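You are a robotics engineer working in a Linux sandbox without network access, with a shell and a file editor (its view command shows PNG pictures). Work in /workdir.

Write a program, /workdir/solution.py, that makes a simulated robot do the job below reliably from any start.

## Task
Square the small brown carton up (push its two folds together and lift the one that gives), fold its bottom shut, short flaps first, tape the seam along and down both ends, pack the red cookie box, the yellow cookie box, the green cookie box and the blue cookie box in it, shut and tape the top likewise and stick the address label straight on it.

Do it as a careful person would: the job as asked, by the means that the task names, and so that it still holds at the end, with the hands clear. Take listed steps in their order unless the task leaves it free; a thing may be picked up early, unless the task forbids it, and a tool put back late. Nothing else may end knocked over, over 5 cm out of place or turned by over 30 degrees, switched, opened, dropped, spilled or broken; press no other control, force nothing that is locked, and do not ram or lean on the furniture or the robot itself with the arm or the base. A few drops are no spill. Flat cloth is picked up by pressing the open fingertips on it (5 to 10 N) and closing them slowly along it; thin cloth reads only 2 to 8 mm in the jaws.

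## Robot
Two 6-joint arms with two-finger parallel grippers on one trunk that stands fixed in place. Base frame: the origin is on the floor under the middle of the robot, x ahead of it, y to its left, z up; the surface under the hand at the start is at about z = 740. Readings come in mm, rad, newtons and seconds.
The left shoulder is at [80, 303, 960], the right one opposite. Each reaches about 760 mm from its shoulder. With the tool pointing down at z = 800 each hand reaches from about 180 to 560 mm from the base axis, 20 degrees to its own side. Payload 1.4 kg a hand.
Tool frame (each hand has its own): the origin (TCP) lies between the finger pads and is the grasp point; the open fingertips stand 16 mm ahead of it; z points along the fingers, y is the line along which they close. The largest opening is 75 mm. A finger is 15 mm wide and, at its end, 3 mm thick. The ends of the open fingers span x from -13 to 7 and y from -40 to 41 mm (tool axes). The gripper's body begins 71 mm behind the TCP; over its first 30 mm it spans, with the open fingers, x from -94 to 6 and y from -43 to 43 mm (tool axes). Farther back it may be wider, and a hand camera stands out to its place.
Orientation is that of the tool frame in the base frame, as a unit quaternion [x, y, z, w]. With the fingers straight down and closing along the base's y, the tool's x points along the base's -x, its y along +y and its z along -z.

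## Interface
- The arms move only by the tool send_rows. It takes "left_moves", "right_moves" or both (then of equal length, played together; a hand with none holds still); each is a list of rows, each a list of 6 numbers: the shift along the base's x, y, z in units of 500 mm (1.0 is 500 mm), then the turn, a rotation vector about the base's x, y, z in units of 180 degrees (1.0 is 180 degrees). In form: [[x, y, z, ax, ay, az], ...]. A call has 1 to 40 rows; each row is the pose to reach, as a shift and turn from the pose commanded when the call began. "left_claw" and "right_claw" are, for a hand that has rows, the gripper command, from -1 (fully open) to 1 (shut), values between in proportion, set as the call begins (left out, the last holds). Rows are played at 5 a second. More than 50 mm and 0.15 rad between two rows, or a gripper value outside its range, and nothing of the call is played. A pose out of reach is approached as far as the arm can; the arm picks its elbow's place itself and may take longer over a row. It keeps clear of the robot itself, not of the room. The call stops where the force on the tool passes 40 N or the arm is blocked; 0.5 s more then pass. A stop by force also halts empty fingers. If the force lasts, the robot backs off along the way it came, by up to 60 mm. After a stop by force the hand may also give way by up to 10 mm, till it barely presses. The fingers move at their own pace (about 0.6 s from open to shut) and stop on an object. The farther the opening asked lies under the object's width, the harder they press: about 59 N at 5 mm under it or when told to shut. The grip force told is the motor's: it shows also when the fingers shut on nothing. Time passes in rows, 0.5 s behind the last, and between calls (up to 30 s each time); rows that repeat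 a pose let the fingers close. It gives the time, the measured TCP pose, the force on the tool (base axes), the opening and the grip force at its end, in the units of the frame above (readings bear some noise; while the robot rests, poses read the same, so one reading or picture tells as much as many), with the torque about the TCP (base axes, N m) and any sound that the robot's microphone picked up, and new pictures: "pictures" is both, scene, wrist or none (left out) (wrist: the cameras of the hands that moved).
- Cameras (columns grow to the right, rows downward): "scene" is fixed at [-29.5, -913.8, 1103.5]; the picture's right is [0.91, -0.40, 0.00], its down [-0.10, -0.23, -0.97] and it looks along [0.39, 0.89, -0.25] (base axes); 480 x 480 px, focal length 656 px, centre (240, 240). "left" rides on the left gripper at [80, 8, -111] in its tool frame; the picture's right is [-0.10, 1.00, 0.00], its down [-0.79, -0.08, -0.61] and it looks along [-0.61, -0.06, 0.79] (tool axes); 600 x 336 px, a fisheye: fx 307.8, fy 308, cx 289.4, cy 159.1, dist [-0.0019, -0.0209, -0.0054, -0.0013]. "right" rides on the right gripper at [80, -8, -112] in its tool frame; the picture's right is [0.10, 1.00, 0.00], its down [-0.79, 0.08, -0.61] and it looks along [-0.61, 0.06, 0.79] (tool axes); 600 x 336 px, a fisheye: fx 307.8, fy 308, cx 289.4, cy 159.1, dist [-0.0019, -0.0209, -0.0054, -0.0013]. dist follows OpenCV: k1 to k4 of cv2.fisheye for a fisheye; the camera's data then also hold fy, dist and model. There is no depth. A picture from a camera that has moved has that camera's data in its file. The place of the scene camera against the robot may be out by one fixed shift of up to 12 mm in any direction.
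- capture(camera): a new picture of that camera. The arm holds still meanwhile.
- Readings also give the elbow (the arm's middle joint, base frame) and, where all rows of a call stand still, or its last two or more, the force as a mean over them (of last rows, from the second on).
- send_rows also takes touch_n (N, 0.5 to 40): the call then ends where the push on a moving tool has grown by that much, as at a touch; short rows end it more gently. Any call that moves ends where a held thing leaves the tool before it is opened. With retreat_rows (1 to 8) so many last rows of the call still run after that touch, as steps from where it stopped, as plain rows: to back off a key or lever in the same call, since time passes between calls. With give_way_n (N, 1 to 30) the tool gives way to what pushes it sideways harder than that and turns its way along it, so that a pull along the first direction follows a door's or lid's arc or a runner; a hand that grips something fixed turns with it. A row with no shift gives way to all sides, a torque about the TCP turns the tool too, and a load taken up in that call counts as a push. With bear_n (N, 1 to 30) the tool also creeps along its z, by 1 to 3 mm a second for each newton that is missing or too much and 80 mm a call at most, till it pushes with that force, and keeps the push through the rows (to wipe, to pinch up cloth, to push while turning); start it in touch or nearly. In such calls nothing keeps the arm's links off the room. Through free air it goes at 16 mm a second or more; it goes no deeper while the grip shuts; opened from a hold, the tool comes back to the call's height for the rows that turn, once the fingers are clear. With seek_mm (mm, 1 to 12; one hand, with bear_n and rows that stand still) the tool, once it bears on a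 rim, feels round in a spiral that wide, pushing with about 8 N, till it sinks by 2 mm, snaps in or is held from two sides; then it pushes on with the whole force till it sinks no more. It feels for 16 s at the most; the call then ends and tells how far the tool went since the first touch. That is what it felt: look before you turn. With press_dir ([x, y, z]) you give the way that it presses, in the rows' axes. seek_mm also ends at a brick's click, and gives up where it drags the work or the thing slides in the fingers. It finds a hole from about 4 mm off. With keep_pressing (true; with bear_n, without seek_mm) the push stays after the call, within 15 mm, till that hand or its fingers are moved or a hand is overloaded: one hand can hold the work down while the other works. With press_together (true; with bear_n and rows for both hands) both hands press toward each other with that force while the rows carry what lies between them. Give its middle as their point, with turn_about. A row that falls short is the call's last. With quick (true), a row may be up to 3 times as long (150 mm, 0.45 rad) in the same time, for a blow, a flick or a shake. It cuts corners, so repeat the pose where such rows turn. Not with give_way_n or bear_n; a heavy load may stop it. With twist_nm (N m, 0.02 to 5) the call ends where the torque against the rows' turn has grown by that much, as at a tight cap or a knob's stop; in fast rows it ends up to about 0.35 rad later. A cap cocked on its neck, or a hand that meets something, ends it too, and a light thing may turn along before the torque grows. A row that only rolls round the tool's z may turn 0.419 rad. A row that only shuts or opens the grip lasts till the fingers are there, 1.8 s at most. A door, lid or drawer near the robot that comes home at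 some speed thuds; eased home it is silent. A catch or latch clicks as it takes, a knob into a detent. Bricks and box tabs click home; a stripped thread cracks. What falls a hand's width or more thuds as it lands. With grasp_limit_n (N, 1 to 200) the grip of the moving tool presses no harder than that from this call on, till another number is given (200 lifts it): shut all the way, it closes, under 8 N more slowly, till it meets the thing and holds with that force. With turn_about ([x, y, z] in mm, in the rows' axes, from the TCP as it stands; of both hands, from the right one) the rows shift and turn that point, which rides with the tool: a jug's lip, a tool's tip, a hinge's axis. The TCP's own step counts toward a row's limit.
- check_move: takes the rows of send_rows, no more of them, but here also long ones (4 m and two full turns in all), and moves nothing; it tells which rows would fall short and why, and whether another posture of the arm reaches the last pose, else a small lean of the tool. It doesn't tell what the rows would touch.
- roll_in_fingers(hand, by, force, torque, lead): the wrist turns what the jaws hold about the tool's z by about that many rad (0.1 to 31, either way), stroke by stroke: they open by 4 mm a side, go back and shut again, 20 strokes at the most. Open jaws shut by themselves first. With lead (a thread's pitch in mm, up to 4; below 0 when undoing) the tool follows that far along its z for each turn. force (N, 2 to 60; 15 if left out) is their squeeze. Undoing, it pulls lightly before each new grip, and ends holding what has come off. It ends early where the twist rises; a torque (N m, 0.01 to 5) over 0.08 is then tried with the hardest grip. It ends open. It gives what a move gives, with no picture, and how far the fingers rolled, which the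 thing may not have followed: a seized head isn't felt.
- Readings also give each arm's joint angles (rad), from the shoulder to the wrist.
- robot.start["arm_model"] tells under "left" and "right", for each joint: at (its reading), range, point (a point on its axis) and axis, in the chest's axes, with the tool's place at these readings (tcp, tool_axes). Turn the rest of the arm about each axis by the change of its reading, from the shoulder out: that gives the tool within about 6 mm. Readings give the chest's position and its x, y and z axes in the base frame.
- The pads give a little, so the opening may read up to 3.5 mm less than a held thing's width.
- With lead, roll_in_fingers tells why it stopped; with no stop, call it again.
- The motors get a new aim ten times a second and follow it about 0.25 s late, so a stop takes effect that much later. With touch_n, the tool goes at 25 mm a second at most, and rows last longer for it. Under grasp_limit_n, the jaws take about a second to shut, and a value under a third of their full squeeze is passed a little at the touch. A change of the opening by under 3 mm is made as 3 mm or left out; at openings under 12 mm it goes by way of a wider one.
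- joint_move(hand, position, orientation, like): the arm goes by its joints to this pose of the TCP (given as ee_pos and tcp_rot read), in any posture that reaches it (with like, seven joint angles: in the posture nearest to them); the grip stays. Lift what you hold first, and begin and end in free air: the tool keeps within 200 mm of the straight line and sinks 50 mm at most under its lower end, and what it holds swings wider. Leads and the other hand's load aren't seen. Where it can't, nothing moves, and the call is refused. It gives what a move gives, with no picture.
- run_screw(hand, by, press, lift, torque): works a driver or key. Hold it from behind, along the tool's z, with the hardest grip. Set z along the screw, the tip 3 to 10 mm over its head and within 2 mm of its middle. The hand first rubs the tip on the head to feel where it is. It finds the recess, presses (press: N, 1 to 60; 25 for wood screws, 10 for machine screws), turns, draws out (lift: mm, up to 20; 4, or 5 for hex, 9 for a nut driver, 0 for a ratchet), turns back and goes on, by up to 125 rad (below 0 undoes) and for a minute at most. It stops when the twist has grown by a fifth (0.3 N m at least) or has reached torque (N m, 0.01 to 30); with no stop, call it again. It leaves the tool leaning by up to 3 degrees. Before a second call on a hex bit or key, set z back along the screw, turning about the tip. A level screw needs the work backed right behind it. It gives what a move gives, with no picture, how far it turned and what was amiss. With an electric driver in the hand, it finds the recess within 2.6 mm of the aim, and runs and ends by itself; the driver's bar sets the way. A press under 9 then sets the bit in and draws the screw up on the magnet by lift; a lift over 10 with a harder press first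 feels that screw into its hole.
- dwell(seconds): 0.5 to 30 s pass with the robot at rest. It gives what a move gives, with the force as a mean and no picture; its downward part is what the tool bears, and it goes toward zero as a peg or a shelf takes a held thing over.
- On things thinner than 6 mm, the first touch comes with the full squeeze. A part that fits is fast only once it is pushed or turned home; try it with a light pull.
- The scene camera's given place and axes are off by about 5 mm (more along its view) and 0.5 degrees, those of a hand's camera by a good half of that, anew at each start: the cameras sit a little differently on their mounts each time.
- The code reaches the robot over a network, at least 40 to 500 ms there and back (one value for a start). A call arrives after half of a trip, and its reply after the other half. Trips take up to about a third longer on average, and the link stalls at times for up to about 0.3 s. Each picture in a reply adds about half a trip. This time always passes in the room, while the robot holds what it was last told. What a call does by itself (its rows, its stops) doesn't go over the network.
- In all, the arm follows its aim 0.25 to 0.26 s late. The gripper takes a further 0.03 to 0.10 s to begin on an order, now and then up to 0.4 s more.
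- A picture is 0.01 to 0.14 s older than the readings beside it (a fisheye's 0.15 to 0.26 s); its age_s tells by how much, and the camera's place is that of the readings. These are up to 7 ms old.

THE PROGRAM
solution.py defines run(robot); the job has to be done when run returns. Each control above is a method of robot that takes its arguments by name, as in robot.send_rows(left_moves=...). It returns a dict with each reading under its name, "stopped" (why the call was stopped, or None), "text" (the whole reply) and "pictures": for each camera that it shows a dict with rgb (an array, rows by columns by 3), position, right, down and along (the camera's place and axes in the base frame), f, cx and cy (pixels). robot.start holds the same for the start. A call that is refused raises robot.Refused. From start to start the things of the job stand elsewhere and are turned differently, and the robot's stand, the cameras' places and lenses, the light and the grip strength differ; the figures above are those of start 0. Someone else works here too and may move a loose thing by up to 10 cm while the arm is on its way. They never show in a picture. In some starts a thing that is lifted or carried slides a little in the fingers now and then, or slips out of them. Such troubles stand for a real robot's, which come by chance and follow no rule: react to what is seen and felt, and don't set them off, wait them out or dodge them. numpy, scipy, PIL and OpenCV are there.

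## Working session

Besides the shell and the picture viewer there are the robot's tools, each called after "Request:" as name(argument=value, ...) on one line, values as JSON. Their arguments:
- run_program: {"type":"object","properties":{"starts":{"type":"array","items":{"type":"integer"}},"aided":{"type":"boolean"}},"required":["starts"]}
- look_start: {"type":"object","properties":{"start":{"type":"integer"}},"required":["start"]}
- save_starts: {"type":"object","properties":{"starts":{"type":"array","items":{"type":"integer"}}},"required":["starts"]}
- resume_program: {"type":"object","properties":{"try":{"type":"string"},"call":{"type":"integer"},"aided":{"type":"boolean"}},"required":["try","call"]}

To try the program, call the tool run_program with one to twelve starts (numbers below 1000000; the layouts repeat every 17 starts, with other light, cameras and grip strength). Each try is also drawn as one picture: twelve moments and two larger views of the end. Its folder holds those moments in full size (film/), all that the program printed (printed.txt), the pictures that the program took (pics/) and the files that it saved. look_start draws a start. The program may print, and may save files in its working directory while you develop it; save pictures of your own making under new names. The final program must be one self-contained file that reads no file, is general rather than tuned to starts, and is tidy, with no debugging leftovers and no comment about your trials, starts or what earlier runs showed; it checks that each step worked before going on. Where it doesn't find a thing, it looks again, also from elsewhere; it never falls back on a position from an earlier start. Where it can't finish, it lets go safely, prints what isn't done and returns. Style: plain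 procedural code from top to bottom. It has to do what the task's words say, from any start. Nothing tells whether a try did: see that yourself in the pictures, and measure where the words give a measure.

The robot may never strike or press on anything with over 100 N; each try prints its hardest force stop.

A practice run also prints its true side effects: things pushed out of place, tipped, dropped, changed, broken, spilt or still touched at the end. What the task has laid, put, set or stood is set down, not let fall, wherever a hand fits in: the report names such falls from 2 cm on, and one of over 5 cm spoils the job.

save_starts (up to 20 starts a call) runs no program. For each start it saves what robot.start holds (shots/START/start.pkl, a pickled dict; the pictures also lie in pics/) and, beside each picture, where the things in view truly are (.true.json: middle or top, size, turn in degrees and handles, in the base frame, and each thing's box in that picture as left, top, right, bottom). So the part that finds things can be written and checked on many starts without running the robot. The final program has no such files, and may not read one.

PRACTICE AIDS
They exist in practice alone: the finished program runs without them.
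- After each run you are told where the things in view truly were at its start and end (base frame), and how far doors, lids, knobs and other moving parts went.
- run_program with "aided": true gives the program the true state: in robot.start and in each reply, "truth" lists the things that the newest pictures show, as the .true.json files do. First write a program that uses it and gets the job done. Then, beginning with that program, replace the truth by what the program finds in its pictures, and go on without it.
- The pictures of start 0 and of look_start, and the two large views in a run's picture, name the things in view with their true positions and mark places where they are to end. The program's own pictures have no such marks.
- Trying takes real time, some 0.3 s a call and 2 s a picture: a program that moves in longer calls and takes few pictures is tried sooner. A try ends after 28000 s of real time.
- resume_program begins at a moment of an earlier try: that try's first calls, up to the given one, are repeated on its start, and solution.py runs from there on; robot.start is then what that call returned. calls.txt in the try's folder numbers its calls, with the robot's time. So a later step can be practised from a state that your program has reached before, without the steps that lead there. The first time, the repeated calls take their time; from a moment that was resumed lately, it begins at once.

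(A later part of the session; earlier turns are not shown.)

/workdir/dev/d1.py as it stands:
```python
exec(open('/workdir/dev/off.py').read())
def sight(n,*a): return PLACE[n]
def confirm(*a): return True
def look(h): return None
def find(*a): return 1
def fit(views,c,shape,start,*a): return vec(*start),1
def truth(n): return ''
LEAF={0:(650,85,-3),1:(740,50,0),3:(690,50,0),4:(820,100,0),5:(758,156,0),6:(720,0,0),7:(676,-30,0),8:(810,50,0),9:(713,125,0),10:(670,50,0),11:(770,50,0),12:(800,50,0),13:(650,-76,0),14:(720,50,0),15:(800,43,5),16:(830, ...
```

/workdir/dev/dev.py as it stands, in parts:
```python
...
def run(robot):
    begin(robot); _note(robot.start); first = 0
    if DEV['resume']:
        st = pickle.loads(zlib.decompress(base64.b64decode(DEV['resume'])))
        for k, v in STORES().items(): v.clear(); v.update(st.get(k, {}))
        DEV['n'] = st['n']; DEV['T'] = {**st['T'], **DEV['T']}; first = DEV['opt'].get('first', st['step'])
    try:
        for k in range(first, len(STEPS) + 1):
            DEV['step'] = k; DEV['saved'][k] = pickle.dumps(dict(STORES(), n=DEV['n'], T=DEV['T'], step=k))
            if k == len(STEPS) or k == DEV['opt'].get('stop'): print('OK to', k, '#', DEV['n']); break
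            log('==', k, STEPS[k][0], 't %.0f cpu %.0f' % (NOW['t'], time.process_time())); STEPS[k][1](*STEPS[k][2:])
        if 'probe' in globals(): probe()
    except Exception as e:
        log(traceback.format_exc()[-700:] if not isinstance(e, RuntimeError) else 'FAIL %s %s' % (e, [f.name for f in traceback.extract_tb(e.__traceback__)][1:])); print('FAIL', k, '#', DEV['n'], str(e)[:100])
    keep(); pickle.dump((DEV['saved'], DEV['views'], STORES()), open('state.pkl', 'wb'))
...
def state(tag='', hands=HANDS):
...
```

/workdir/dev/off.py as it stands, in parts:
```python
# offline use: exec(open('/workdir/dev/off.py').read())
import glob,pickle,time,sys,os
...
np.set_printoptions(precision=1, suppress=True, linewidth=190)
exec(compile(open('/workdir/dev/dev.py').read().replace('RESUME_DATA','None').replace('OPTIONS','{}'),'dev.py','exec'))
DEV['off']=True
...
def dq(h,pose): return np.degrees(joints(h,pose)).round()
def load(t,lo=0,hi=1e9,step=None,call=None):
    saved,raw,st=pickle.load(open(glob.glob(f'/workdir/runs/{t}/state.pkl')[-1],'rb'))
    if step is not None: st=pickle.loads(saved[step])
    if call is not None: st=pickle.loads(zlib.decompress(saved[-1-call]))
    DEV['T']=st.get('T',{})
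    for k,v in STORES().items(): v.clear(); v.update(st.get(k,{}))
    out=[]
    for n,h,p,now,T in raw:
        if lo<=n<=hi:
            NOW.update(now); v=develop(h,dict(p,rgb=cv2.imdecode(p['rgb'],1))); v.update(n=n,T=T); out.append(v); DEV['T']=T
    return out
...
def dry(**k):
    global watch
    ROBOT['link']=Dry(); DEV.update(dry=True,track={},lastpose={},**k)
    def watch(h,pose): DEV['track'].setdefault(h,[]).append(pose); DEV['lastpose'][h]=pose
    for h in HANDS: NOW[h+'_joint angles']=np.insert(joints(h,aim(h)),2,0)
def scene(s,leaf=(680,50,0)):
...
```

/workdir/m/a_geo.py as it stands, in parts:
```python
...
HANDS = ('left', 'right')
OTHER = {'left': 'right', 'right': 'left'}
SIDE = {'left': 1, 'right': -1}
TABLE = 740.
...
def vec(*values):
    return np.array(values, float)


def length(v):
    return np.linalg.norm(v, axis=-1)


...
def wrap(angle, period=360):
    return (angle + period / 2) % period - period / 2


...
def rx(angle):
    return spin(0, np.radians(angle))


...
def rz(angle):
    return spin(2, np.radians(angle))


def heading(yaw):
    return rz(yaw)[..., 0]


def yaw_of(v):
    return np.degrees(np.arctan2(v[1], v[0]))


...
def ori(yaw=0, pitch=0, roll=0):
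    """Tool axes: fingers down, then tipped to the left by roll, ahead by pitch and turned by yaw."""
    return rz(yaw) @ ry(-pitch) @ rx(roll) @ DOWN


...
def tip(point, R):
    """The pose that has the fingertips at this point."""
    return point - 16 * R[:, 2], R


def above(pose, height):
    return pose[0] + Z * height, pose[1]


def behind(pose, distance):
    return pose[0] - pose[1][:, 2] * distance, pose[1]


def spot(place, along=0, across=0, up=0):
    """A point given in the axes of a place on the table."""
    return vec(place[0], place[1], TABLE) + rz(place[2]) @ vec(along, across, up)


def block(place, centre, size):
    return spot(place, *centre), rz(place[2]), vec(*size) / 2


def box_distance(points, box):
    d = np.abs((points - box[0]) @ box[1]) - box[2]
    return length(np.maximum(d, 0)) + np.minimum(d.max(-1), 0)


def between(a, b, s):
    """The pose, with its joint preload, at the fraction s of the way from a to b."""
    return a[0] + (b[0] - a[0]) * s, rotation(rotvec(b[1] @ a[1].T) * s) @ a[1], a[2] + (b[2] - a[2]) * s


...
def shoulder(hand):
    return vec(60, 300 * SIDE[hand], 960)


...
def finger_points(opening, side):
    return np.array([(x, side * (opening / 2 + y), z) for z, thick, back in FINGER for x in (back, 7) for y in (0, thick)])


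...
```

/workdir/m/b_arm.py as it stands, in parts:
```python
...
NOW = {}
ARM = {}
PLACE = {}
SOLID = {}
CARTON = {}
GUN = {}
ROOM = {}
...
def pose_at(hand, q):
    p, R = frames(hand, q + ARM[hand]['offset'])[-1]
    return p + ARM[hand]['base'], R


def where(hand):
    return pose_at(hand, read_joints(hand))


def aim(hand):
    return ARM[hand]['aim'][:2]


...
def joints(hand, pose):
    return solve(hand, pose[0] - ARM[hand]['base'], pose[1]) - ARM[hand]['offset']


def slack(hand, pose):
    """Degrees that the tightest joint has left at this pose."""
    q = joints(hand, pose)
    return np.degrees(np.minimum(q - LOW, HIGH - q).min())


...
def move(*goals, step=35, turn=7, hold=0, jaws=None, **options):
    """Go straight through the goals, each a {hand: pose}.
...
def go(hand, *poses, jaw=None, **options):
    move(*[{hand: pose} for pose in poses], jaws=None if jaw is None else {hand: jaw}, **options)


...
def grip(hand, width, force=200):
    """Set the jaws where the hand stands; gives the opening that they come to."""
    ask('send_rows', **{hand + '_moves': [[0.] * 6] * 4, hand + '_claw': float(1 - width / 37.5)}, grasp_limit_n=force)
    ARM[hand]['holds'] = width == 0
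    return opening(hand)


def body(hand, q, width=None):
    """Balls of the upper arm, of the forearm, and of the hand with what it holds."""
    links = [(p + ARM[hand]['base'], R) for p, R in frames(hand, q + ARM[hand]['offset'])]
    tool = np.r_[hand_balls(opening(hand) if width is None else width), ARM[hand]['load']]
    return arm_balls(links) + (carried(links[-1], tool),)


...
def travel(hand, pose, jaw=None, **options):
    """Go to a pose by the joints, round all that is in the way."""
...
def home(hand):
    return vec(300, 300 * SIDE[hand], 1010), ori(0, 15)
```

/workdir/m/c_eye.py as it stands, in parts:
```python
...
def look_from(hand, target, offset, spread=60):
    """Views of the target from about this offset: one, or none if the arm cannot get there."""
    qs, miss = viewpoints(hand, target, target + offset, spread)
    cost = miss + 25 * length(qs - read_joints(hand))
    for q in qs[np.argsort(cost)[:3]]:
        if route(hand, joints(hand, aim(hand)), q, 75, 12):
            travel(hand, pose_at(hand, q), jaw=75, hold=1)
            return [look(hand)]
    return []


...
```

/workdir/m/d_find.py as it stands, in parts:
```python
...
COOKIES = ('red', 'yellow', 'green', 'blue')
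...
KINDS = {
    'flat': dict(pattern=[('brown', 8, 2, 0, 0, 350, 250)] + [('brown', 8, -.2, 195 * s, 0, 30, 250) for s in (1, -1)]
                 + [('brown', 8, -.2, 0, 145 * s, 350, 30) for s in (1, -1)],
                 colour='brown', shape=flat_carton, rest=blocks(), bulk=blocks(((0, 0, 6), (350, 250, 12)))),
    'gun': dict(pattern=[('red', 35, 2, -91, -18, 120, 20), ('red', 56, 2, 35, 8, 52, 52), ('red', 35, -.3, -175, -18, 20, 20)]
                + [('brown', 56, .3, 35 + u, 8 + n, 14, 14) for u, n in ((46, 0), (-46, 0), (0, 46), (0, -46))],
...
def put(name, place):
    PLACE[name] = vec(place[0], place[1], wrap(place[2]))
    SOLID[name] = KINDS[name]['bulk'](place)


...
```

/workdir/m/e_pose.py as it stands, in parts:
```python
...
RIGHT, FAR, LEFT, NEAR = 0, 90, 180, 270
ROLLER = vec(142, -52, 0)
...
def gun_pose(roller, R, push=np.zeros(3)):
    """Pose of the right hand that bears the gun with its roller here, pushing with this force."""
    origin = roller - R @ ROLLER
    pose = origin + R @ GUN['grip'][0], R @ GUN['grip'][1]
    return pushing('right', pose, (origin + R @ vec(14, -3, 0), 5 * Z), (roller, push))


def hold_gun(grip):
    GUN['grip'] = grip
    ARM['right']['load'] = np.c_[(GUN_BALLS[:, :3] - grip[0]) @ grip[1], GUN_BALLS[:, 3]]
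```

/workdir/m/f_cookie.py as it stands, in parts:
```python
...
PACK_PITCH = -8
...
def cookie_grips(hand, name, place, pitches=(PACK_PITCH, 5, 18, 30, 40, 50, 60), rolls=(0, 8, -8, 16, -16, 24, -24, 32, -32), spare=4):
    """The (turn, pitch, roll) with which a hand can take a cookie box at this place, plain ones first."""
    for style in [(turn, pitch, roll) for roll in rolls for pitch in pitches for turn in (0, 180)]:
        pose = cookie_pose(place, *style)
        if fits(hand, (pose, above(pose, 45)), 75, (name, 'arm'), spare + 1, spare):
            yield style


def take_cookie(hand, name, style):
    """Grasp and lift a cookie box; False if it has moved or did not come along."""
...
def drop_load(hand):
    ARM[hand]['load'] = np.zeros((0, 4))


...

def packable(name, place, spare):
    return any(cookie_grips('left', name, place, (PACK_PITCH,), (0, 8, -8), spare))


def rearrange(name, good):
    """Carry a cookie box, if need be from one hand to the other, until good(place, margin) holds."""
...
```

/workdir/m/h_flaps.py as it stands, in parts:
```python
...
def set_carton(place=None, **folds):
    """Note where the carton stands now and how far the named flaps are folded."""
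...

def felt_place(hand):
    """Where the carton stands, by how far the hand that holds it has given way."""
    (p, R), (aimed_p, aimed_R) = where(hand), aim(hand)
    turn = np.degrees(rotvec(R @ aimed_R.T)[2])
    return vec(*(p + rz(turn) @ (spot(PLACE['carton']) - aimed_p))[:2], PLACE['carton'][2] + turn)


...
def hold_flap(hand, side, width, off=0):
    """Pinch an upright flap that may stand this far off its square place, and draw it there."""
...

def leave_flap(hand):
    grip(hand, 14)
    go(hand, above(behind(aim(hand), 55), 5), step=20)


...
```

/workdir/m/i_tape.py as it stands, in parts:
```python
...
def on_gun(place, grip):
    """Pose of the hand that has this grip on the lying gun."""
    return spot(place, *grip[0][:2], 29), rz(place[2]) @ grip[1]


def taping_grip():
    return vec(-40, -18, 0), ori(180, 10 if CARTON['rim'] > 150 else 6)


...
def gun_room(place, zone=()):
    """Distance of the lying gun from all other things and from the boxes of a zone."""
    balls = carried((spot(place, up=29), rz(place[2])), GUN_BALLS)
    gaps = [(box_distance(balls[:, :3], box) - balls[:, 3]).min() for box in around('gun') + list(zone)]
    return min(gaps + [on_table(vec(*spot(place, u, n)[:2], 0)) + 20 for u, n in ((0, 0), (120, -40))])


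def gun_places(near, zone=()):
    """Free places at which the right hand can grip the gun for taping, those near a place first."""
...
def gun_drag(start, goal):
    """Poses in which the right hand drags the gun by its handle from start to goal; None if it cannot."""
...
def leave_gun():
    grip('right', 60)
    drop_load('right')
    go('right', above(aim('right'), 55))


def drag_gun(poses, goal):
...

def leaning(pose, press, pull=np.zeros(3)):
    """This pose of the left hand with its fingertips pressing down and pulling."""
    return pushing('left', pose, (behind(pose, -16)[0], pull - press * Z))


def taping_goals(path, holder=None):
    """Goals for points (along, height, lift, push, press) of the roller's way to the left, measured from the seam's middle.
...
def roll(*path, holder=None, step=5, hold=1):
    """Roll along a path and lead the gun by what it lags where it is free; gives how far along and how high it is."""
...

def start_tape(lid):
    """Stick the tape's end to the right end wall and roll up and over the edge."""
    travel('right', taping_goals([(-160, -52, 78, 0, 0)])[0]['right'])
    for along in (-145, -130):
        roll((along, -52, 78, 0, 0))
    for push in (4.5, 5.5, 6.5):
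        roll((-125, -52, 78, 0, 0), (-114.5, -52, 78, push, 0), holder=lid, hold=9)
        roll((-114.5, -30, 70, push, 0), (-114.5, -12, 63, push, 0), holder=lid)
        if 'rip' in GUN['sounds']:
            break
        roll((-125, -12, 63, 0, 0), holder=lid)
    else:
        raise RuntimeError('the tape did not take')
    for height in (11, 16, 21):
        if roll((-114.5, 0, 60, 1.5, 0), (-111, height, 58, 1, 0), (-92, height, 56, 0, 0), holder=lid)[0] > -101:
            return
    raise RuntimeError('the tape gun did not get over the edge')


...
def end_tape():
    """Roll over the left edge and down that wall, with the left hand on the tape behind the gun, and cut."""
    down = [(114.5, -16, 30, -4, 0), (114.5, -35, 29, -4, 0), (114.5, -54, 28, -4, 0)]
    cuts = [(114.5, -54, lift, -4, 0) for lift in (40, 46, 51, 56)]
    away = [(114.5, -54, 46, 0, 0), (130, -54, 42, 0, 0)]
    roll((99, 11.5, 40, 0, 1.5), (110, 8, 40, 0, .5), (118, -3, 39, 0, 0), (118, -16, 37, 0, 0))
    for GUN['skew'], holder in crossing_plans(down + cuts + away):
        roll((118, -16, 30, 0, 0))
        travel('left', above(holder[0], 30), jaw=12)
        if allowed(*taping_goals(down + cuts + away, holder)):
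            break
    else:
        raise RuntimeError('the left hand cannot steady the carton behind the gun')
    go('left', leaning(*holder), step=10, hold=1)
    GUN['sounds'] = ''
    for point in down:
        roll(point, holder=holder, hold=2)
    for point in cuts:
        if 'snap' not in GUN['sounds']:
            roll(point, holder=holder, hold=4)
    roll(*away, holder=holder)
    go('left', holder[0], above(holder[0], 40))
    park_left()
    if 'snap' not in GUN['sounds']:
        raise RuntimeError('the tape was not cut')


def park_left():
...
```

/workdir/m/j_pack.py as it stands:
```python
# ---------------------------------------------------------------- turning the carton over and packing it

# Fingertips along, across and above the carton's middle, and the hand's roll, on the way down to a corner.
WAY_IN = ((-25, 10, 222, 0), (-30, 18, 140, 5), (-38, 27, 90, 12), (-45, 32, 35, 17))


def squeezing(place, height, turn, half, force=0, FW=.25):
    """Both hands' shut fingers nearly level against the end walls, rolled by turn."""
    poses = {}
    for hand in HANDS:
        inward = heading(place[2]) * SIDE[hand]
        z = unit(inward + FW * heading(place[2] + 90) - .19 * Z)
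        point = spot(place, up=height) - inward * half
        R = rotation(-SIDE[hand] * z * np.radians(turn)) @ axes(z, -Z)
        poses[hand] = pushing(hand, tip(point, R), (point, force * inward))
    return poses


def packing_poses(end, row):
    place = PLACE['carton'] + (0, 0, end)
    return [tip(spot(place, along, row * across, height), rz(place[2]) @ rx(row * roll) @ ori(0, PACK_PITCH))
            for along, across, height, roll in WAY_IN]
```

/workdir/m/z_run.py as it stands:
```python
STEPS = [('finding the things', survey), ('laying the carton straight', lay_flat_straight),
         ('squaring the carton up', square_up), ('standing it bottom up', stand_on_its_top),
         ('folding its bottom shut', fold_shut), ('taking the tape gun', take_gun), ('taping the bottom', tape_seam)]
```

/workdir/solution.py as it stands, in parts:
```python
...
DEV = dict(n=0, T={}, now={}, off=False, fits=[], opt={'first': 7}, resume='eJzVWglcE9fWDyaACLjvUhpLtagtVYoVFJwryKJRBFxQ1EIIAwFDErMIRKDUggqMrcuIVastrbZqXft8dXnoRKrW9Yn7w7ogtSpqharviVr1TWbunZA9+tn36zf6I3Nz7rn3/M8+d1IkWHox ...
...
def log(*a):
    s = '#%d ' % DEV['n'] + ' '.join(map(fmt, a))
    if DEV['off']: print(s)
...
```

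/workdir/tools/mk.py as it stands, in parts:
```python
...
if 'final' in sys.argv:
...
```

```bash
cd /workdir && python3 - <<'E'
def sub(f,a,b):
    s=open(f).read(); assert s.count(a)==1,(f,a,s.count(a)); open(f,'w').write(s.replace(a,b))
open('tools/ed.py','w').write('''def sub(f,a,b):
    f='/workdir/m/'+f+'.py'; s=open(f).read(); assert s.count(a)==1,(f,a[:60],s.count(a)); open(f,'w').write(s.replace(a,b))
def fn(f,name,new):
    "replace a whole function"
    import re
    f='/workdir/m/'+f+'.py'; s=open(f).read(); m=re.search(r'^def %s\\(.*?\\n\\n\\n'%name,s,re.S|re.M); assert m,name
    open(f,'w').write(s[:m.start()]+(new.strip('\\n')+'\\n\\n\\n' if new else '')+s[m.end():])
def add(f,new): open('/workdir/m/'+f+'.py','a').write(new.strip('\\n')+'\\n\\n\\n')
''')
exec(open('tools/ed.py').read())
sub('c_eye',"travel(hand, pose_at(hand, q), jaw=75, hold=1)","travel(hand, pose_at(hand, q), jaw=None if ARM[hand]['holds'] else 75, hold=1)")
fn('d_find','sight','''
def sight(name, yaws=range(0, 360, 5), hand=None):
    """Look at a thing again: from near by, from elsewhere and at last all over the table."""
    target = spot(PLACE[name], up=KINDS[name].get('top', 0) * .6)
    hand = hand or min(HANDS, key=lambda h: length(target - shoulder(h)))
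    views = []
    for turn in (0, 60, -60):
        views += look_from(hand, target, heading(yaw_of(shoulder(hand) - target) + turn) * 130 + Z * 300)
        if views and find(name, views, target, 150, yaws):
            return PLACE[name]
    for hand in HANDS:
        travel(OTHER[hand], home(OTHER[hand]))
        for x, y in ((300, 430), (520, 350), (520, 80), (330, 120)):
            views += look_from(hand, vec(x, y * SIDE[hand], TABLE), vec(-100, 0, 330))
    if find(name, views, (400, 50), 640, yaws):
        return PLACE[name]
    raise RuntimeError(f'the {name} was not found')
''')
sub('h_flaps',"def felt_place(hand):",'''def sight_carton(hand):
    return sight('carton', PLACE['carton'][2] + np.arange(-48, 49, 4), hand)


def felt_place(hand):''')
sub('h_flaps',"def leave_flap(hand):",'''def drag_carton(hand, goal):
    """Slide the carton to a place by the flap that this hand holds, leading the hand by what it lags."""
    place, (p, R) = PLACE['carton'], where(hand)
    seat = (p - spot(place)) @ rz(place[2])
    upright = rz(-felt_place(hand)[2]) @ R

    def pose(at):
        return spot(at, *seat), rz(at[2]) @ upright

    lead = np.zeros(3)
    for _ in range(4):
        go(hand, above(pose(goal + lead), 4), step=15, turn=4, hold=2)
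        set_carton(goal + lead)
        lag = goal - felt_place(hand)
        state(lag)  #D
        if length(lag * (1, 1, 3)) < 5:
            break
        lead = np.clip(lead + lag, (-25, -25, -8), (25, 25, 8))
    set_carton(goal - lag)
    go(hand, pose(goal - lag), hold=1)


def leave_flap(hand):''')
sub('h_flaps',"upright = rz(-felt_place(hand)[2]) @ R","upright = rz(-felt_place(hand)[2]) @ aim(hand)[1]")
sub('i_tape',"ori(180, 10 if CARTON['rim'] > 150 else 6)","ori(180, 12 if CARTON['rim'] > 150 else 4)")
sub('i_tape',"def leaning(",'''def put_gun_down(place):
    roller = spot(place, *ROLLER[:2], 29)
    travel('right', gun_pose(roller + 56 * Z, rz(place[2])), hold=1)
    go('right', gun_pose(roller + 4 * Z, rz(place[2])), on_gun(place, GUN['grip']), step=8, hold=2)
    put('gun', place)
    leave_gun()
    log('gun down', place, truth('gun'))  #D


def park_gun():
    """Lay the gun down where it is out of the way and ready to be taken again."""
    zone = [block((410, 0, 0), (0, 0, 0), (250, 420, 200)), block((445, 0, 0), (0, 0, 0), (100, 580, 200))]
    place = next(gun_places(GUN['taken'], zone), None)
    put_gun_down(GUN['taken'] if place is None else place)


def return_gun():
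    """Lay the gun down and drag it back to where it was found."""
    home_place = GUN['home']
    goals = [home_place + (x, 0, yaw) for yaw in (0, -8, 8) for x in (0, 18, -18)]

    def drags(place):
        return ((poses, goal) for goal in goals for poses in [gun_drag(place, goal)] if poses)

    put_gun_down(next((place for place in gun_places(home_place) if any(drags(place))), GUN['taken']))
    for _ in range(5):
        place = sight('gun')
        if length((place - home_place)[:2]) < 32 and abs(wrap(place[2] - home_place[2])) < 18:
            return
        plan = next(drags(place), None)
        if plan is None:
            break
        drag_gun(*plan)
    raise RuntimeError('the tape gun could not be put back')


def leaning(''')
fn('i_tape','start_tape','''
def start_tape(lid):
    """Stick the tape's end to the right end wall and roll up and over the edge."""
    travel('right', taping_goals([(-160, -52, 78, 0, 0)])[0]['right'])
    for along in (-145, -130):
        roll((along, -52, 78, 0, 0))
    for push in (4.5, 5.5, 6.5):
        roll((-125, -52, 78, 0, 0), (-114.5, -52, 78, push, 0), holder=lid, hold=9)
        if 'rip' in GUN['sounds']:
            break
    else:
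        raise RuntimeError('the tape did not take')
    roll((-114.5, -30, 70, push, 0), (-114.5, -12, 63, push, 0), holder=lid)
    for height in (11, 16, 21):
        if roll((-114.5, 0, 60, 1.5, 0), (-111, height, 58, 1, 0), (-90, height, 56, 0, 0), holder=lid)[0] > -101:
            return
    raise RuntimeError('the tape gun did not get over the edge')
''')
sub('j_pack',", force=0, FW=.25)",", force=0)"); sub('j_pack',"FW * heading",".22 * heading")
sub('j_pack',"def packing_poses(",'''def turn_over():
    """Squeeze the carton between both hands, roll it over in the air and stand it on its taped bottom."""
    place, end = sight_carton('right'), vec(422, 0, -90)
    for hand, pose in squeezing(place, 105, 115, 135).items():
        travel(hand, pose, jaw=0)
    move(squeezing(place, 105, 115, 108), step=6, hold=1)
    move(squeezing(place, 105, 115, 105, 8), step=1, hold=3)
    state('squeezed')  #D
    move(squeezing(end, 163, 115, 105, 8), step=12, hold=1)
    state('lifted')  #D
    if length(behind(where('left'), -16)[0] - behind(where('right'), -16)[0]) < 190:
        raise RuntimeError('the carton slid from between the hands')
    move(*[squeezing(end, 163, turn, 105, 8) for turn in range(85, -66, -30)], step=12, turn=5, hold=1)
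    state('rolled')  #D
    move(squeezing(end, 70, -65, 105, 8), step=8, hold=2)
    state('down')  #D
    move(squeezing(end, 70, -65, 108), squeezing(end, 80, -65, 135), step=4)
    CARTON.update(rim=103, folds=[0, 0, 0, 0])
    set_carton(end)
    for hand in HANDS:
        travel(hand, home(hand))


def packing_poses(''')
add('j_pack','''
def put_in(name, end, row):
    """Lower the held cookie box into a corner of the carton, let go and see that it lies there."""
    travel('left', packing_poses(end, row)[0], hold=1)
    if not confirm('carton', [look('left')], PLACE['carton']):
        sight_carton('left')
        travel('left', packing_poses(end, row)[0], hold=1)
    poses = packing_poses(end, row)
    for pose in poses[1:]:  #D
        go('left', pose, step=14, turn=4, hold=1); state('in', ['left'])  #D
    poses = poses[-1:]  #D
    go('left', *poses, step=14, turn=4, hold=2)
    poses = packing_poses(end, row)  #D
    log(name, truth(name))  #D
    grip('left', 63)
    drop_load('left')
    go('left', above(poses[-1], 20), *poses[-2::-1], step=14, turn=4, hold=1)
    look('left')
    log(name, truth(name)); state('out', ['left'])  #D


def pack():
    """Draw the carton to where the left hand reaches both its ends, and put the cookie boxes in."""
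    sight_carton('left')
    hold_flap('left', LEFT, 50)
    drag_carton('left', vec(365, 85, -124))
    leave_flap('left')
    sight_carton('left')
    for end, row in ((0, 1), (0, -1), (180, -1), (180, 1)):
        name = max((name for name in COOKIES if name in SOLID), key=lambda name: packable(name, PLACE[name], 4))
        for _ in range(4):
            rearrange(name, lambda place, margin: packable(name, place, 4 + margin / 4))
            if take_cookie('left', name, next(packing_grips(name, PLACE[name], 4))):
                break
        else:
            raise RuntimeError(f'the {name} cookie box could not be taken')
        put_in(name, end, row)
''')
fn('f_cookie','packable','''
def packing_grips(name, place, spare):
    return cookie_grips('left', name, place, (PACK_PITCH,), (0, 8, -8), spare)


def packable(name, place, spare):
    return any(packing_grips(name, place, spare))
''')
sub('z_run',"('taping the bottom', tape_seam)]","('taping the bottom', tape_seam),\n         ('laying the tape gun aside', park_gun), ('turning the carton over', turn_over), ('packing the cookie boxes', pack),\n         ('folding the top shut', fold_shut), ('taking the tape gun again', take_gun), ('taping the top', tape_seam),\n         ('putting the tape gun back', return_gun)]")
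E
cat > /tmp/a.py <<'E'
exec(open('/workdir/dev/d1.py').read())
scene(0)
for n in COOKIES+('flat','gun','label','wall'): SOLID.pop(n)
CARTON.update(rim=103,folds=[0]*4); set_carton((365,85,-124))
cube=np.array([(90+a,8+b,-124+c) for a in (-11,11) for b in (-11,11) for c in (-11,11)]+[(x,4,-125) for x in range(10,90,10)])
plate=np.array([(x,y,z) for x in (-94,6) for y in (-43,43) for z in (-66,-88)])
R0=ori(0,PACK_PITCH); ck=np.array([vec(u,n,z)@R0+16*Z for u in (-42,42) for n in (-27,27) for z in (-21,17)])
for e,r in ((0,1),(0,-1),(180,1)):
    P=packing_poses(e,r); o=[]
    for a,b in zip(P,P[1:]):
        for s in (0,.5)+((1,) if b is P[-1] else ()):
            p=between(a+(0,),b+(0,),s); g=lambda pts:round(min(box_distance(p[0]+pts@p[1].T,bx).min() for bx in SOLID['carton']))
            o.append('z%d s%d c%d f%d p%d k%d'%(p[0][2]-756,slack('left',p),g(cube),g(np.r_[finger_points(63,1),finger_points(63,-1)]),g(plate),g(ck)))
    print(e,r,' | '.join(o))
for s in (0,1,3,4,5,6,7,8,9,10,11,12,13,14,15,16):
    scene(s,LEAF[s]); SOLID.pop('flat'); SOLID.pop('gun'); CARTON.update(rim=175,folds=[90]*4); set_carton((423,-6,-87)); t=time.time()
    zone = [block((410, 0, 0), (0, 0, 0), (250, 420, 200)), block((445, 0, 0), (0, 0, 0), (100, 580, 200))]
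    pk=next(gun_places(GUN['home'],zone),None); CARTON['rim']=103; set_carton()
    goals = [GUN['home'] + (x, 0, yaw) for yaw in (0, -8, 8) for x in (0, 18, -18)]
    bk=next(((pl,g-GUN['home']) for pl in gun_places(GUN['home']) for g in goals if gun_drag(pl,g)),None)
    print(s,GUN['home'],PLACE['label'],'park',pk,'back',bk,round(time.time()-t))
E
tools/o | sed 's/array//g; s/  */ /g'
```

```text
0 1 z221 s7 c186 f53 p114 k42 | z180 s20 c145 f27 p76 k31 | z139 s32 c103 f16 p39 k28 | z114 s34 c77 f5 p23 k23 | z89 s34 c50 f4 p20 k17 | z61 s33 c21 f4 p21 k14 | z34 s32 c2 f5 p22 k11
0 -1 z221 s9 c186 f53 p114 k42 | z180 s15 c144 f27 p76 k31 | z139 s21 c102 f16 p39 k28 | z114 s22 c75 f5 p23 k23 | z89 s23 c47 f4 p20 k17 | z61 s25 c17 f4 p21 k14 | z34 s27 c2 f5 p22 k11
180 1 z221 s10 c186 f53 p114 k42 | z180 s16 c145 f27 p76 k30 | z139 s22 c103 f16 p39 k28 | z114 s23 c77 f5 p23 k23 | z89 s23 c50 f4 p20 k17 | z61 s25 c21 f4 p21 k14 | z34 s27 c2 f5 p22 k11
0 [ 400. -270. 8.] [ 371. -434. 0.] park [ 267.1 -283.7 -86.1] back (([ 504.9, -300.6, -63.3]), ([0., 0., 0.])) 0
1 [ 418. -269. 10.] [ 493. -393. 0.] park [ 325.9 -409.5 102.7] back (([ 362.5, -274. , 74.1]), ([0., 0., 0.])) 0
3 [ 400. -270. 8.] [ 442. -398. 4.] park [ 293.9 -407.4 88.5] back (([ 330.7, -323.4, 55.1]), ([0., 0., 0.])) 0
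4 [ 425. -311. 6.] [ 447. -472. -1.] park [ 592.9 -381. -79.4] back (([ 575.8, -320.6, -68.4]), ([0., 0., 0.])) 0
5 [ 371. -275. 11.] [ 606. -375. -10.] park [ 338.9 -397.6 47.1] back (([ 362.5, -274. , 74.1]), ([0., 0., 0.])) 0
6 [ 401. -223. 18.] [ 523. -371. 3.] park [ 267.1 -283.7 -86.1] back (([ 362.5, -274. , 74.1]), ([0., 0., 0.])) 0
7 [ 357. -254. 12.] [ 501. -419. 12.] park [ 338.9 -397.6 47.1] back (([ 362.5, -274. , 74.1]), ([0., 0., 0.])) 0
8 [ 464. -268. -1.] [ 549. -397. -9.] park None back (([ 434.5, -268.6, 76.9]), ([0., 0., 0.])) 1
9 [ 422. -230. 8.] [ 517. -407. 3.] park [ 267.1 -283.7 -86.1] back (([ 362.5, -274. , 74.1]), ([0., 0., 0.])) 0
10 [ 339. -252. 4.] [ 465. -407. -7.] park [ 267.1 -283.7 -86.1] back (([ 352.3, -281.2, 67.4]), ([0., 0., 0.])) 0
11 [ 476. -254. 0.] [ 426. -418. -14.] park None back (([ 575.8, -320.6, -68.4]), ([0., 0., 0.])) 1
12 [ 539. -241. 15.] [ 574. -381. 3.] park [ 338.9 -397.6 47.1] back (([ 434.5, -268.6, 76.9]), ([0., 0., 0.])) 0
13 [ 298. -331. 7.] [ 369. -458. -3.] park [ 267.1 -283.7 -86.1] back (([ 260.8, -313.2, 70.6]), ([0., 0., 0.])) 0
14 [ 400. -270. 8.] [ 485. -397. 14.] park [ 300.7 -437.8 63.1] back (([ 362.5, -274. , 74.1]), ([0., 0., 0.])) 0
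15 [ 486. -257. 15.] [ 573. -374. 5.] park None back (([ 434.5, -268.6, 76.9]), ([0., 0., 0.])) 1
16 [ 400. -270. 8.] [ 550. -449. -4.] park [ 392. -399.3 54.1] back (([ 395.9, -277.6, -73.9]), ([-18., 0., 0.])) 0
```

```bash
cd /workdir && python3 - <<'E'
exec(open('tools/ed.py').read())
sub('i_tape',"""    place = next(gun_places(GUN['taken'], zone), None)
    put_gun_down(GUN['taken'] if place is None else place)
""","""    put_gun_down(next((place for count in (2, 1) for place in gun_places(GUN['taken'], zone[:count])), GUN['taken']))
""")
s=open('m/j_pack.py').read()
s=s.replace(", 115, ",", 105, ").replace(", -65, ",", -75, ").replace("range(85, -66, -30)","range(75, -76, -30)").replace("vec(422, 0, -90)","vec(425, 0, -90)")
open('m/j_pack.py','w').write(s)
E
cat > /tmp/a.py <<'E'
exec(open('/workdir/dev/d1.py').read())
load('105_start0',1e9,call=211); NOW.update(left_opening=12,right_opening=22)
dry(held=2,mute=('table',),sthr=7,thr=8)
_g=grip
def grip(h,w,f=200):
    DEV['held']=52 if f==15 else 2; return _g(h,w,f)
def felt_fold(): return 90
def fold_flap(*a): pass
for k in (7,8,9,10): print(STEPS[k][0]); STEPS[k][1]()
E
tools/o
```

```text
laying the tape gun aside
#0 NO WAY right [477.9 -277.3 825. ] {'carton': 14, 'arm': 40} {'label': 30, 'table': 51}
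Traceback (most recent call last):
  File "/tmp/a.py", line 9, in <module>
    for k in (7,8,9,10): print(STEPS[k][0]); STEPS[k][1]()
                                             ~~~~~~~~~~~^^
  File "/workdir/m/i_tape.py", line 106, in park_gun
    put_gun_down(next((place for count in (2, 1) for place in gun_places(GUN['taken'], zone[:count])), GUN['taken']))
    ~~~~~~~~~~~~^^^^^^^^^^^^^^^^^^^^^^^^^^^^^^^^^^^^^^^^^^^^^^^^^^^^^^^^^^^^^^^^^^^^^^^^^^^^^^^^^^^^^^^^^^^^^^^^^^^^^
  File "/workdir/m/i_tape.py", line 96, in put_gun_down
    travel('right', gun_pose(roller + 56 * Z, rz(place[2])), hold=1)
    ~~~~~~^^^^^^^^^^^^^^^^^^^^^^^^^^^^^^^^^^^^^^^^^^^^^^^^^^^^^^^^^^
  File "/workdir/m/b_arm.py", line 224, in travel
    raise RuntimeError(f'the {hand} arm finds no free way')
RuntimeError: the right arm finds no free way
```

```bash
cd /workdir && python3 - <<'E'
exec(open('tools/ed.py').read())
sub('i_tape',"""        raise RuntimeError('the tape was not cut')
""","""        raise RuntimeError('the tape was not cut')
    roll((135, 45, 55, 0, 0), (-130, 55, 60, 0, 0), step=25, hold=0)
""")
E
sed -i 's/call=211/call=212/' /tmp/a.py; tools/o
```

```text
laying the tape gun aside
   leave_gun:63 r J6:9 gun=3
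#4 gun down [510.3 -306.9 -66.6] 
turning the carton over
   turn_over:24 l J5:13 carton=2 | r J5:12 carton=2
   turn_over:25 l J5:15 carton=-1 | r J5:14 carton=-1
   turn_over:27 l J5:16 carton=1 | r J5:14 carton=-3
   turn_over:31 r J6:14 carton=-3
   turn_over:33 r J6:14 carton=-3 gun=4
   turn_over:35 l J6:4  | r J6:3 carton=-3 gun=-2
packing the cookie boxes
   hold_flap:45 l J2:56 carton=-1
   drag_carton:62 l J2:47 carton=-2
   drag_carton:70 l J2:48 carton=-1
   leave_flap:75 l J2:38 carton=5
   take_cookie:27 l J6:35 red=-1
#27 took red (0, -8, 0) 52 
   put_in:50 l J4:5 
   put_in:56 l J6:31 carton=-10
   put_in:58 l J6:31 carton=-10
#32 red 
   put_in:63 l J4:5 carton=-4
#34 red 
   take_cookie:20 l J4:6 
   take_cookie:27 l J4:20 yellow=-1
#38 took yellow (0, -8, 0) 52 
   put_in:56 l J4:22 carton=-32
   put_in:58 l J4:24 carton=-32
#43 yellow 
   put_in:63 l J4:7 carton=-22
#45 yellow 
   take_cookie:20 l J4:4 
   take_cookie:27 l J4:26 green=-1
#49 took green (0, -8, 0) 52 
   put_in:50 l J4:6 
   put_in:56 l J6:32 carton=-10
   put_in:58 l J6:32 carton=-10
#54 green 
   put_in:63 l J4:6 carton=-4
#56 green 
#56 carry blue [533.1 452.9 2.2] left (0, 18, 0) [410.9 432.3 78.9]
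   take_cookie:27 l J3:39 blue=-1
#61 took blue (0, 18, 0) 52 
   take_cookie:27 l J4:28 blue=-1
#69 took blue (0, -8, 0) 52 
```

```bash
cd /workdir && cat > /tmp/a.py <<'E'
exec(open('/workdir/dev/d1.py').read())
load('105_start0',1e9,call=212); NOW.update(left_opening=52,right_opening=22)
print([np.degrees(ARM[h]['offset']) for h in HANDS],ROOM['top'][0],ROOM['top'][2],PLACE['leaflet'])
zone = [block((410, 0, 0), (0, 0, 0), (250, 420, 200)), block((445, 0, 0), (0, 0, 0), (100, 580, 200))]
p=vec(267.1,-283.7,-86.1); print(gun_room(p,zone),gun_room(p),dq('right',on_gun(p,taping_grip())), gun_room(GUN['taken'],zone[:1]))
print(len(list(gun_places(p))), [(p.round().tolist(),round(gun_room(p,zone[:1]))) for p in gun_places(p)][:14])
CARTON.update(rim=103,folds=[0]*4); set_carton((365,85,-124))
for P in packing_poses(0,-1):
    b=np.concatenate(body('left',joints('left',P))); g=np.min([box_distance(b[:,:3],x)-b[:,3] for x in SOLID['carton']],0); print(g.argmin(),len(b),g.min(),b[g.argmin()],dq('left',P))
E
tools/o
```

```text
[array([ 0. ,  0.3, -0.2, -1.9, -0.4,  1.6]), array([ 0. ,  0.2,  0.1, -5.3,  0.8, -0.5])] [459.1  33.7 740. ] [ 184.9  510.  1000. ] [644.  86.   0.]
-18.816245204116683 -18.816245204116683 [ 16.  11. 148.  23.  78. -77.] -39.47179327033683
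0 []
15 63 56.11968976300301 [344.9 121.8 961.2   1.2] [ 41.  23.  79.  81.  98. -84.]
39 63 18.824226374869035 [287.   61.5 938.7  12.5] [ 41.  28.  91.  69.  98. -85.]
39 63 9.39665445684859 [290.1  69.  892.4  12.5] [ 39.  36.  91.  67.  97. -86.]
12 63 -32.27427343339764 [412.4  19.2 923.7  38. ] [ 38.  46.  90.  64.  97. -88.]
```

```bash
cd /workdir && python3 - <<'E'
exec(open('tools/ed.py').read())
sub('i_tape',"""    roller = spot(place, *ROLLER[:2], 29)
""","""    hold_gun(GUN['grip'])
    roller = spot(place, *ROLLER[:2], 29)
""")
sub('i_tape',"""    zone = [block((410""","""    drop_load('right')
    zone = [block((410""")
sub('i_tape',"""    home_place = GUN['home']
""","""    drop_load('right')
    home_place = GUN['home']
""")
sub('j_pack',"""# Fingertips along, across and above the carton's middle, and the hand's roll, on the way down to a corner.
WAY_IN = ((-25, 10, 222, 0), (-30, 18, 140, 5), (-38, 27, 90, 12), (-45, 32, 35, 17))
""","""# Fingertips along, across and above the carton's middle, and the hand's roll, on the way down to a near or far corner.
WAYS_IN = {NEAR: ((-28, -8, 222, 5), (-42, -13, 140, 0), (-50, -18, 90, 0), (-52, -20, 60, 0), (-53, -21, 31, 0)),
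           FAR: ((-28, 8, 222, 7), (-42, 24, 140, 13), (-50, 38, 90, 21), (-52, 42, 60, 22), (-53, 42, 37, 22))}
""")
fn('j_pack','packing_poses','''
def packing_poses(end, row):
    place = PLACE['carton'] + (0, 0, end)
    return [tip(spot(place, *point), rz(place[2]) @ rx(roll) @ ori(0, PACK_PITCH)) for *point, roll in WAYS_IN[row]]
''')
sub('j_pack',"((0, 1), (0, -1), (180, -1), (180, 1))","((0, NEAR), (0, FAR), (180, NEAR), (180, FAR))")
sub('j_pack',"grip('left', 63)","grip('left', 61)")
E
python3 tools/mk.py try=105_start0 call=212 first=7
```

```text
resume 105_start0 call 212
```

Request:
resume_program(try="105_start0", call=212, aided=true)

```text
start 0: the program ran to its end; ended at 440 s after 4 calls; force stops 0; side effects: none; picture: runs/106_start0/film.png
truly, at the start (base frame, mm): small brown carton middle [350.0, 84.0, 741.0], turned -99.0 degrees; red cookie box middle [305.0, 311.0, 759.0], turned -77.0 degrees; small brown carton inside top [306.0, 91.0, 818.0], turned -99.0 degrees; yellow cookie box middle [413.0, 425.0, 759.0], turned -144.0 degrees; green cookie box middle [437.0, 292.0, 759.0], turned -54.0 degrees; blue cookie box middle [534.0, 454.0, 759.0], turned 179.0 degrees; address label middle [371.0, -434.0, 815.0], turned -90.0 degrees; small brown carton back bottom flap middle [239.0, -50.0, 750.0], turned to 0.0 degrees (shut 90.0, open 0.0); small brown carton back wall middle [326.0, -64.0, 750.0], turned to 178.0 degrees (shut 90.0, open 0.0); small brown carton right wall middle [322.0, -89.0, 744.0], turned to 2.0 degrees (shut 90.0, open 0.0); small brown carton front bottom flap middle [263.0, 98.0, 741.0], turned to 0.0 degrees (shut 90.0, open 0.0); small brown carton left bottom flap middle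 [271.0, 122.0, 748.0], turned to 0.0 degrees (shut 90.0, open 0.0); small brown carton left wall middle [354.0, 108.0, 748.0], turned to 2.0 degrees (shut 90.0, open 0.0); small brown carton back top flap middle [413.0, -78.0, 750.0], turned to 0.0 degrees (shut 90.0, open 0.0); small brown carton right top flap middle [405.0, -103.0, 744.0], turned to -0.0 degrees (shut 90.0, open 0.0); small brown carton front top flap middle [437.0, 70.0, 741.0], turned to 0.0 degrees (shut 90.0, open 0.0)
truly, at the end (base frame, mm): small brown carton middle [346.0, -11.0, 865.0], turned -89.0 degrees; red cookie box middle [305.0, 311.0, 759.0], turned -77.0 degrees; small brown carton inside top [422.0, -11.0, 910.0], turned -89.0 degrees; yellow cookie box middle [413.0, 425.0, 759.0], turned -144.0 degrees; green cookie box middle [340.0, 487.0, 759.0], turned 20.0 degrees; blue cookie box middle [534.0, 454.0, 759.0], turned 179.0 degrees; address label middle [371.0, -434.0, 815.0], turned -90.0 degrees; red tape gun middle [506.0, -306.0, 769.0], turned -66.0 degrees; small brown carton right wall middle [423.0, -114.0, 865.0], turned to 88.3 degrees (shut 90.0, open 0.0); small brown carton right top flap middle [423.0, -114.0, 781.0], turned to -0.0 degrees (shut 90.0, open 0.0); label feeder middle [397.0, -434.0, 777.0], turned -90.0 degrees; small brown carton right bottom flap middle [424.0, -76.0, 912.0], turned to 90.0 degrees (shut 90.0, open 0.0); small brown carton back wall middle [499.0, -14.0, 865.0], turned to 91.7 degrees (shut 90.0, open 0.0); small brown carton back top flap middle [498.0, -14.0, 778.0], turned to 1.3 degrees (shut 90.0, open 0.0); small brown carton back bottom flap middle [461.0, -14.0, 915.0], turned to 90.2 degrees (shut 90.0, open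 0.0); small brown carton front bottom flap middle [384.0, -11.0, 915.0], turned to 90.3 degrees (shut 90.0, open 0.0)
truly, parts that move: small brown carton back bottom flap turns from 90 (shut) to 0 (open) degrees: 0 at the start, 0 to 90.3 on the way, 90.2 at the end; small brown carton back wall turns from 90 (shut) to 0 (open) degrees: 178 at the start, 91.7 to 178 on the way, 91.7 at the end; small brown carton right wall turns from 90 (shut) to 0 (open) degrees: 2 at the start, 2 to 88.3 on the way, 88.3 at the end; small brown carton front bottom flap turns from 90 (shut) to 0 (open) degrees: 0 at the start, 0 to 90.3 on the way, 90.3 at the end; small brown carton left bottom flap turns from 90 (shut) to 0 (open) degrees: 0 at the start, 0 to 90 on the way, 90 at the end; small brown carton left wall turns from 90 (shut) to 0 (open) degrees: 2 at the start, 2 to 88.3 on the way, 88.3 at the end; small brown carton back top flap turns from 90 (shut) to 0 (open) degrees: 0 at the start, 0 to 1.3 on the way, 1.3 at the end; small brown carton right top flap turns from 90 (shut) to 0 (open) degrees: -0 at the start, -0 to -0 on the way, -0 at the end
FAIL 8 # 216 'carton'
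```

```bash
cd /workdir && N=70 W=140 tools/l 106_start0 212 430
```

```text
#212 == 7 laying the tape gun aside t 426 cpu 0
#216 gun down [510.3 -306.9 -66.6] [506. -306. 769.] y-66.0 t0
#216 == 8 turning the carton over t 440 cpu 2
#216 File "solution.py", line 1718, in run log('==', k, STEPS[k][0], 't %.0f cpu %.0f' % (NOW['t'], time.process_time())); STEPS[k][1](*STEP
```

```bash
cd /workdir && python3 - <<'E'
exec(open('tools/ed.py').read())
sub('i_tape',"[block((410, 0, 0), (0, 0, 0), (250, 420, 200)), block((445, 0, 0), (0, 0, 0), (100, 580, 200))]","[block((410, 0, 0), (0, 0, 0), (230, 270, 200)), block((395, -225, 0), (0, 0, 113), (140, 90, 100))]")
s=open('dev/dev.py').read()
s=s.replace("        DEV['n'] = st['n'];","        if 'carton' in PLACE: set_carton()\n        DEV['n'] = st['n'];").replace("traceback.format_exc()[-700:]","repr(e) + str([(f.name, f.line[:40]) for f in traceback.extract_tb(e.__traceback__)][:0:-1])")
open('dev/dev.py','w').write(s)
s=open('dev/off.py').read()
s=s.replace("    out=[]\n    for n,h,p,now,T in raw:","    if 'carton' in PLACE: set_carton()\n    out=[]\n    for n,h,p,now,T in raw:")
open('dev/off.py','w').write(s)
E
python3 tools/mk.py try=106_start0 step=8
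```

```text
resume 106_start0 call 216
```

Request:
resume_program(try="106_start0", call=216, aided=true)

```text
start 0: the program ran to its end; ended at 736 s after 143 calls; force stops 0; side effects: cookie box blue is still touched; picture: runs/107_start0/film.png
truly, at the start (base frame, mm): small brown carton middle [350.0, 84.0, 741.0], turned -99.0 degrees; red cookie box middle [305.0, 311.0, 759.0], turned -77.0 degrees; small brown carton inside top [306.0, 91.0, 818.0], turned -99.0 degrees; yellow cookie box middle [413.0, 425.0, 759.0], turned -144.0 degrees; green cookie box middle [437.0, 292.0, 759.0], turned -54.0 degrees; blue cookie box middle [534.0, 454.0, 759.0], turned 179.0 degrees; address label middle [371.0, -434.0, 815.0], turned -90.0 degrees; small brown carton back bottom flap middle [239.0, -50.0, 750.0], turned to 0.0 degrees (shut 90.0, open 0.0); small brown carton back wall middle [326.0, -64.0, 750.0], turned to 178.0 degrees (shut 90.0, open 0.0); small brown carton right wall middle [322.0, -89.0, 744.0], turned to 2.0 degrees (shut 90.0, open 0.0); small brown carton front bottom flap middle [263.0, 98.0, 741.0], turned to 0.0 degrees (shut 90.0, open 0.0); small brown carton left bottom flap middle [271.0, 122.0, 748.0], turned to 0.0 degrees (shut 90.0, open 0.0); small brown carton left wall middle [354.0, 108.0, 748.0], turned to 2.0 degrees (shut 90.0, open 0.0); small brown carton back top flap middle [413.0, -78.0, 750.0], turned to 0.0 degrees (shut 90.0, open 0.0); small brown carton right top flap middle [405.0, -103.0, 744.0], turned to -0.0 degrees (shut 90.0, open 0.0); small brown carton front top flap middle [437.0, 70.0, 741.0], turned to 0.0 degrees (shut 90.0, open 0.0)
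truly, at the end (base frame, mm): small brown carton middle [444.0, 34.0, 791.0], turned -124.0 degrees; red cookie box middle [372.0, 148.0, 765.0], turned 56.0 degrees; yellow cookie box middle [444.0, 85.0, 765.0], turned 55.0 degrees; green cookie box middle [366.0, 26.0, 765.0], turned 57.0 degrees; blue cookie box middle [295.0, 298.0, 988.0], turned -179.0 degrees; address label middle [371.0, -434.0, 815.0], turned -90.0 degrees; small brown carton right top flap middle [323.0, -9.0, 876.0], turned to 0.1 degrees (shut 90.0, open 0.0); small brown carton right wall middle [322.0, -9.0, 791.0], turned to 88.3 degrees (shut 90.0, open 0.0); small brown carton back top flap middle [315.0, 116.0, 879.0], turned to 1.0 degrees (shut 90.0, open 0.0); small brown carton left top flap middle [436.0, 160.0, 876.0], turned to -0.0 degrees (shut 90.0, open 0.0); small brown carton front top flap middle [444.0, 34.0, 879.0], turned to -0.9 degrees (shut 90.0, open 0.0); small brown carton right bottom flap middle [343.0, 23.0, 745.0], turned to 89.9 degrees (shut 90.0, open 0.0); small brown carton back wall middle [315.0, 117.0, 791.0], turned to 91.7 degrees (shut 90.0, open 0.0); small brown carton left wall middle [436.0, 160.0, 791.0], turned to 88.3 degrees (shut 90.0, open 0.0); small brown carton front bottom flap middle [412.0, 56.0, 742.0], turned to 90.2 degrees (shut 90.0, open 0.0); small brown carton back bottom flap middle [346.0, 95.0, 742.0], turned to 90.2 degrees (shut 90.0, open 0.0)
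truly, parts that move: small brown carton back bottom flap turns from 90 (shut) to 0 (open) degrees: 0 at the start, 0 to 90.2 on the way, 90.2 at the end; small brown carton back wall turns from 90 (shut) to 0 (open) degrees: 178 at the start, 91.7 to 178 on the way, 91.7 at the end; small brown carton right wall turns from 90 (shut) to 0 (open) degrees: 2 at the start, 2 to 88.3 on the way, 88.3 at the end; small brown carton front bottom flap turns from 90 (shut) to 0 (open) degrees: 0 at the start, 0 to 90.3 on the way, 90.2 at the end; small brown carton left bottom flap turns from 90 (shut) to 0 (open) degrees: 0 at the start, 0 to 90 on the way, 89.9 at the end; small brown carton left wall turns from 90 (shut) to 0 (open) degrees: 2 at the start, 2 to 88.3 on the way, 88.3 at the end; small brown carton back top flap turns from 90 (shut) to 0 (open) degrees: 0 at the start, 0 to 1.3 on the way, 1 at the end; small brown carton right top flap turns from 90 (shut) to 0 (open) degrees: -0 at the start, -0 to 0.1 on the way, 0.1 at the end
FAIL 9 # 359 the carton was not found
```

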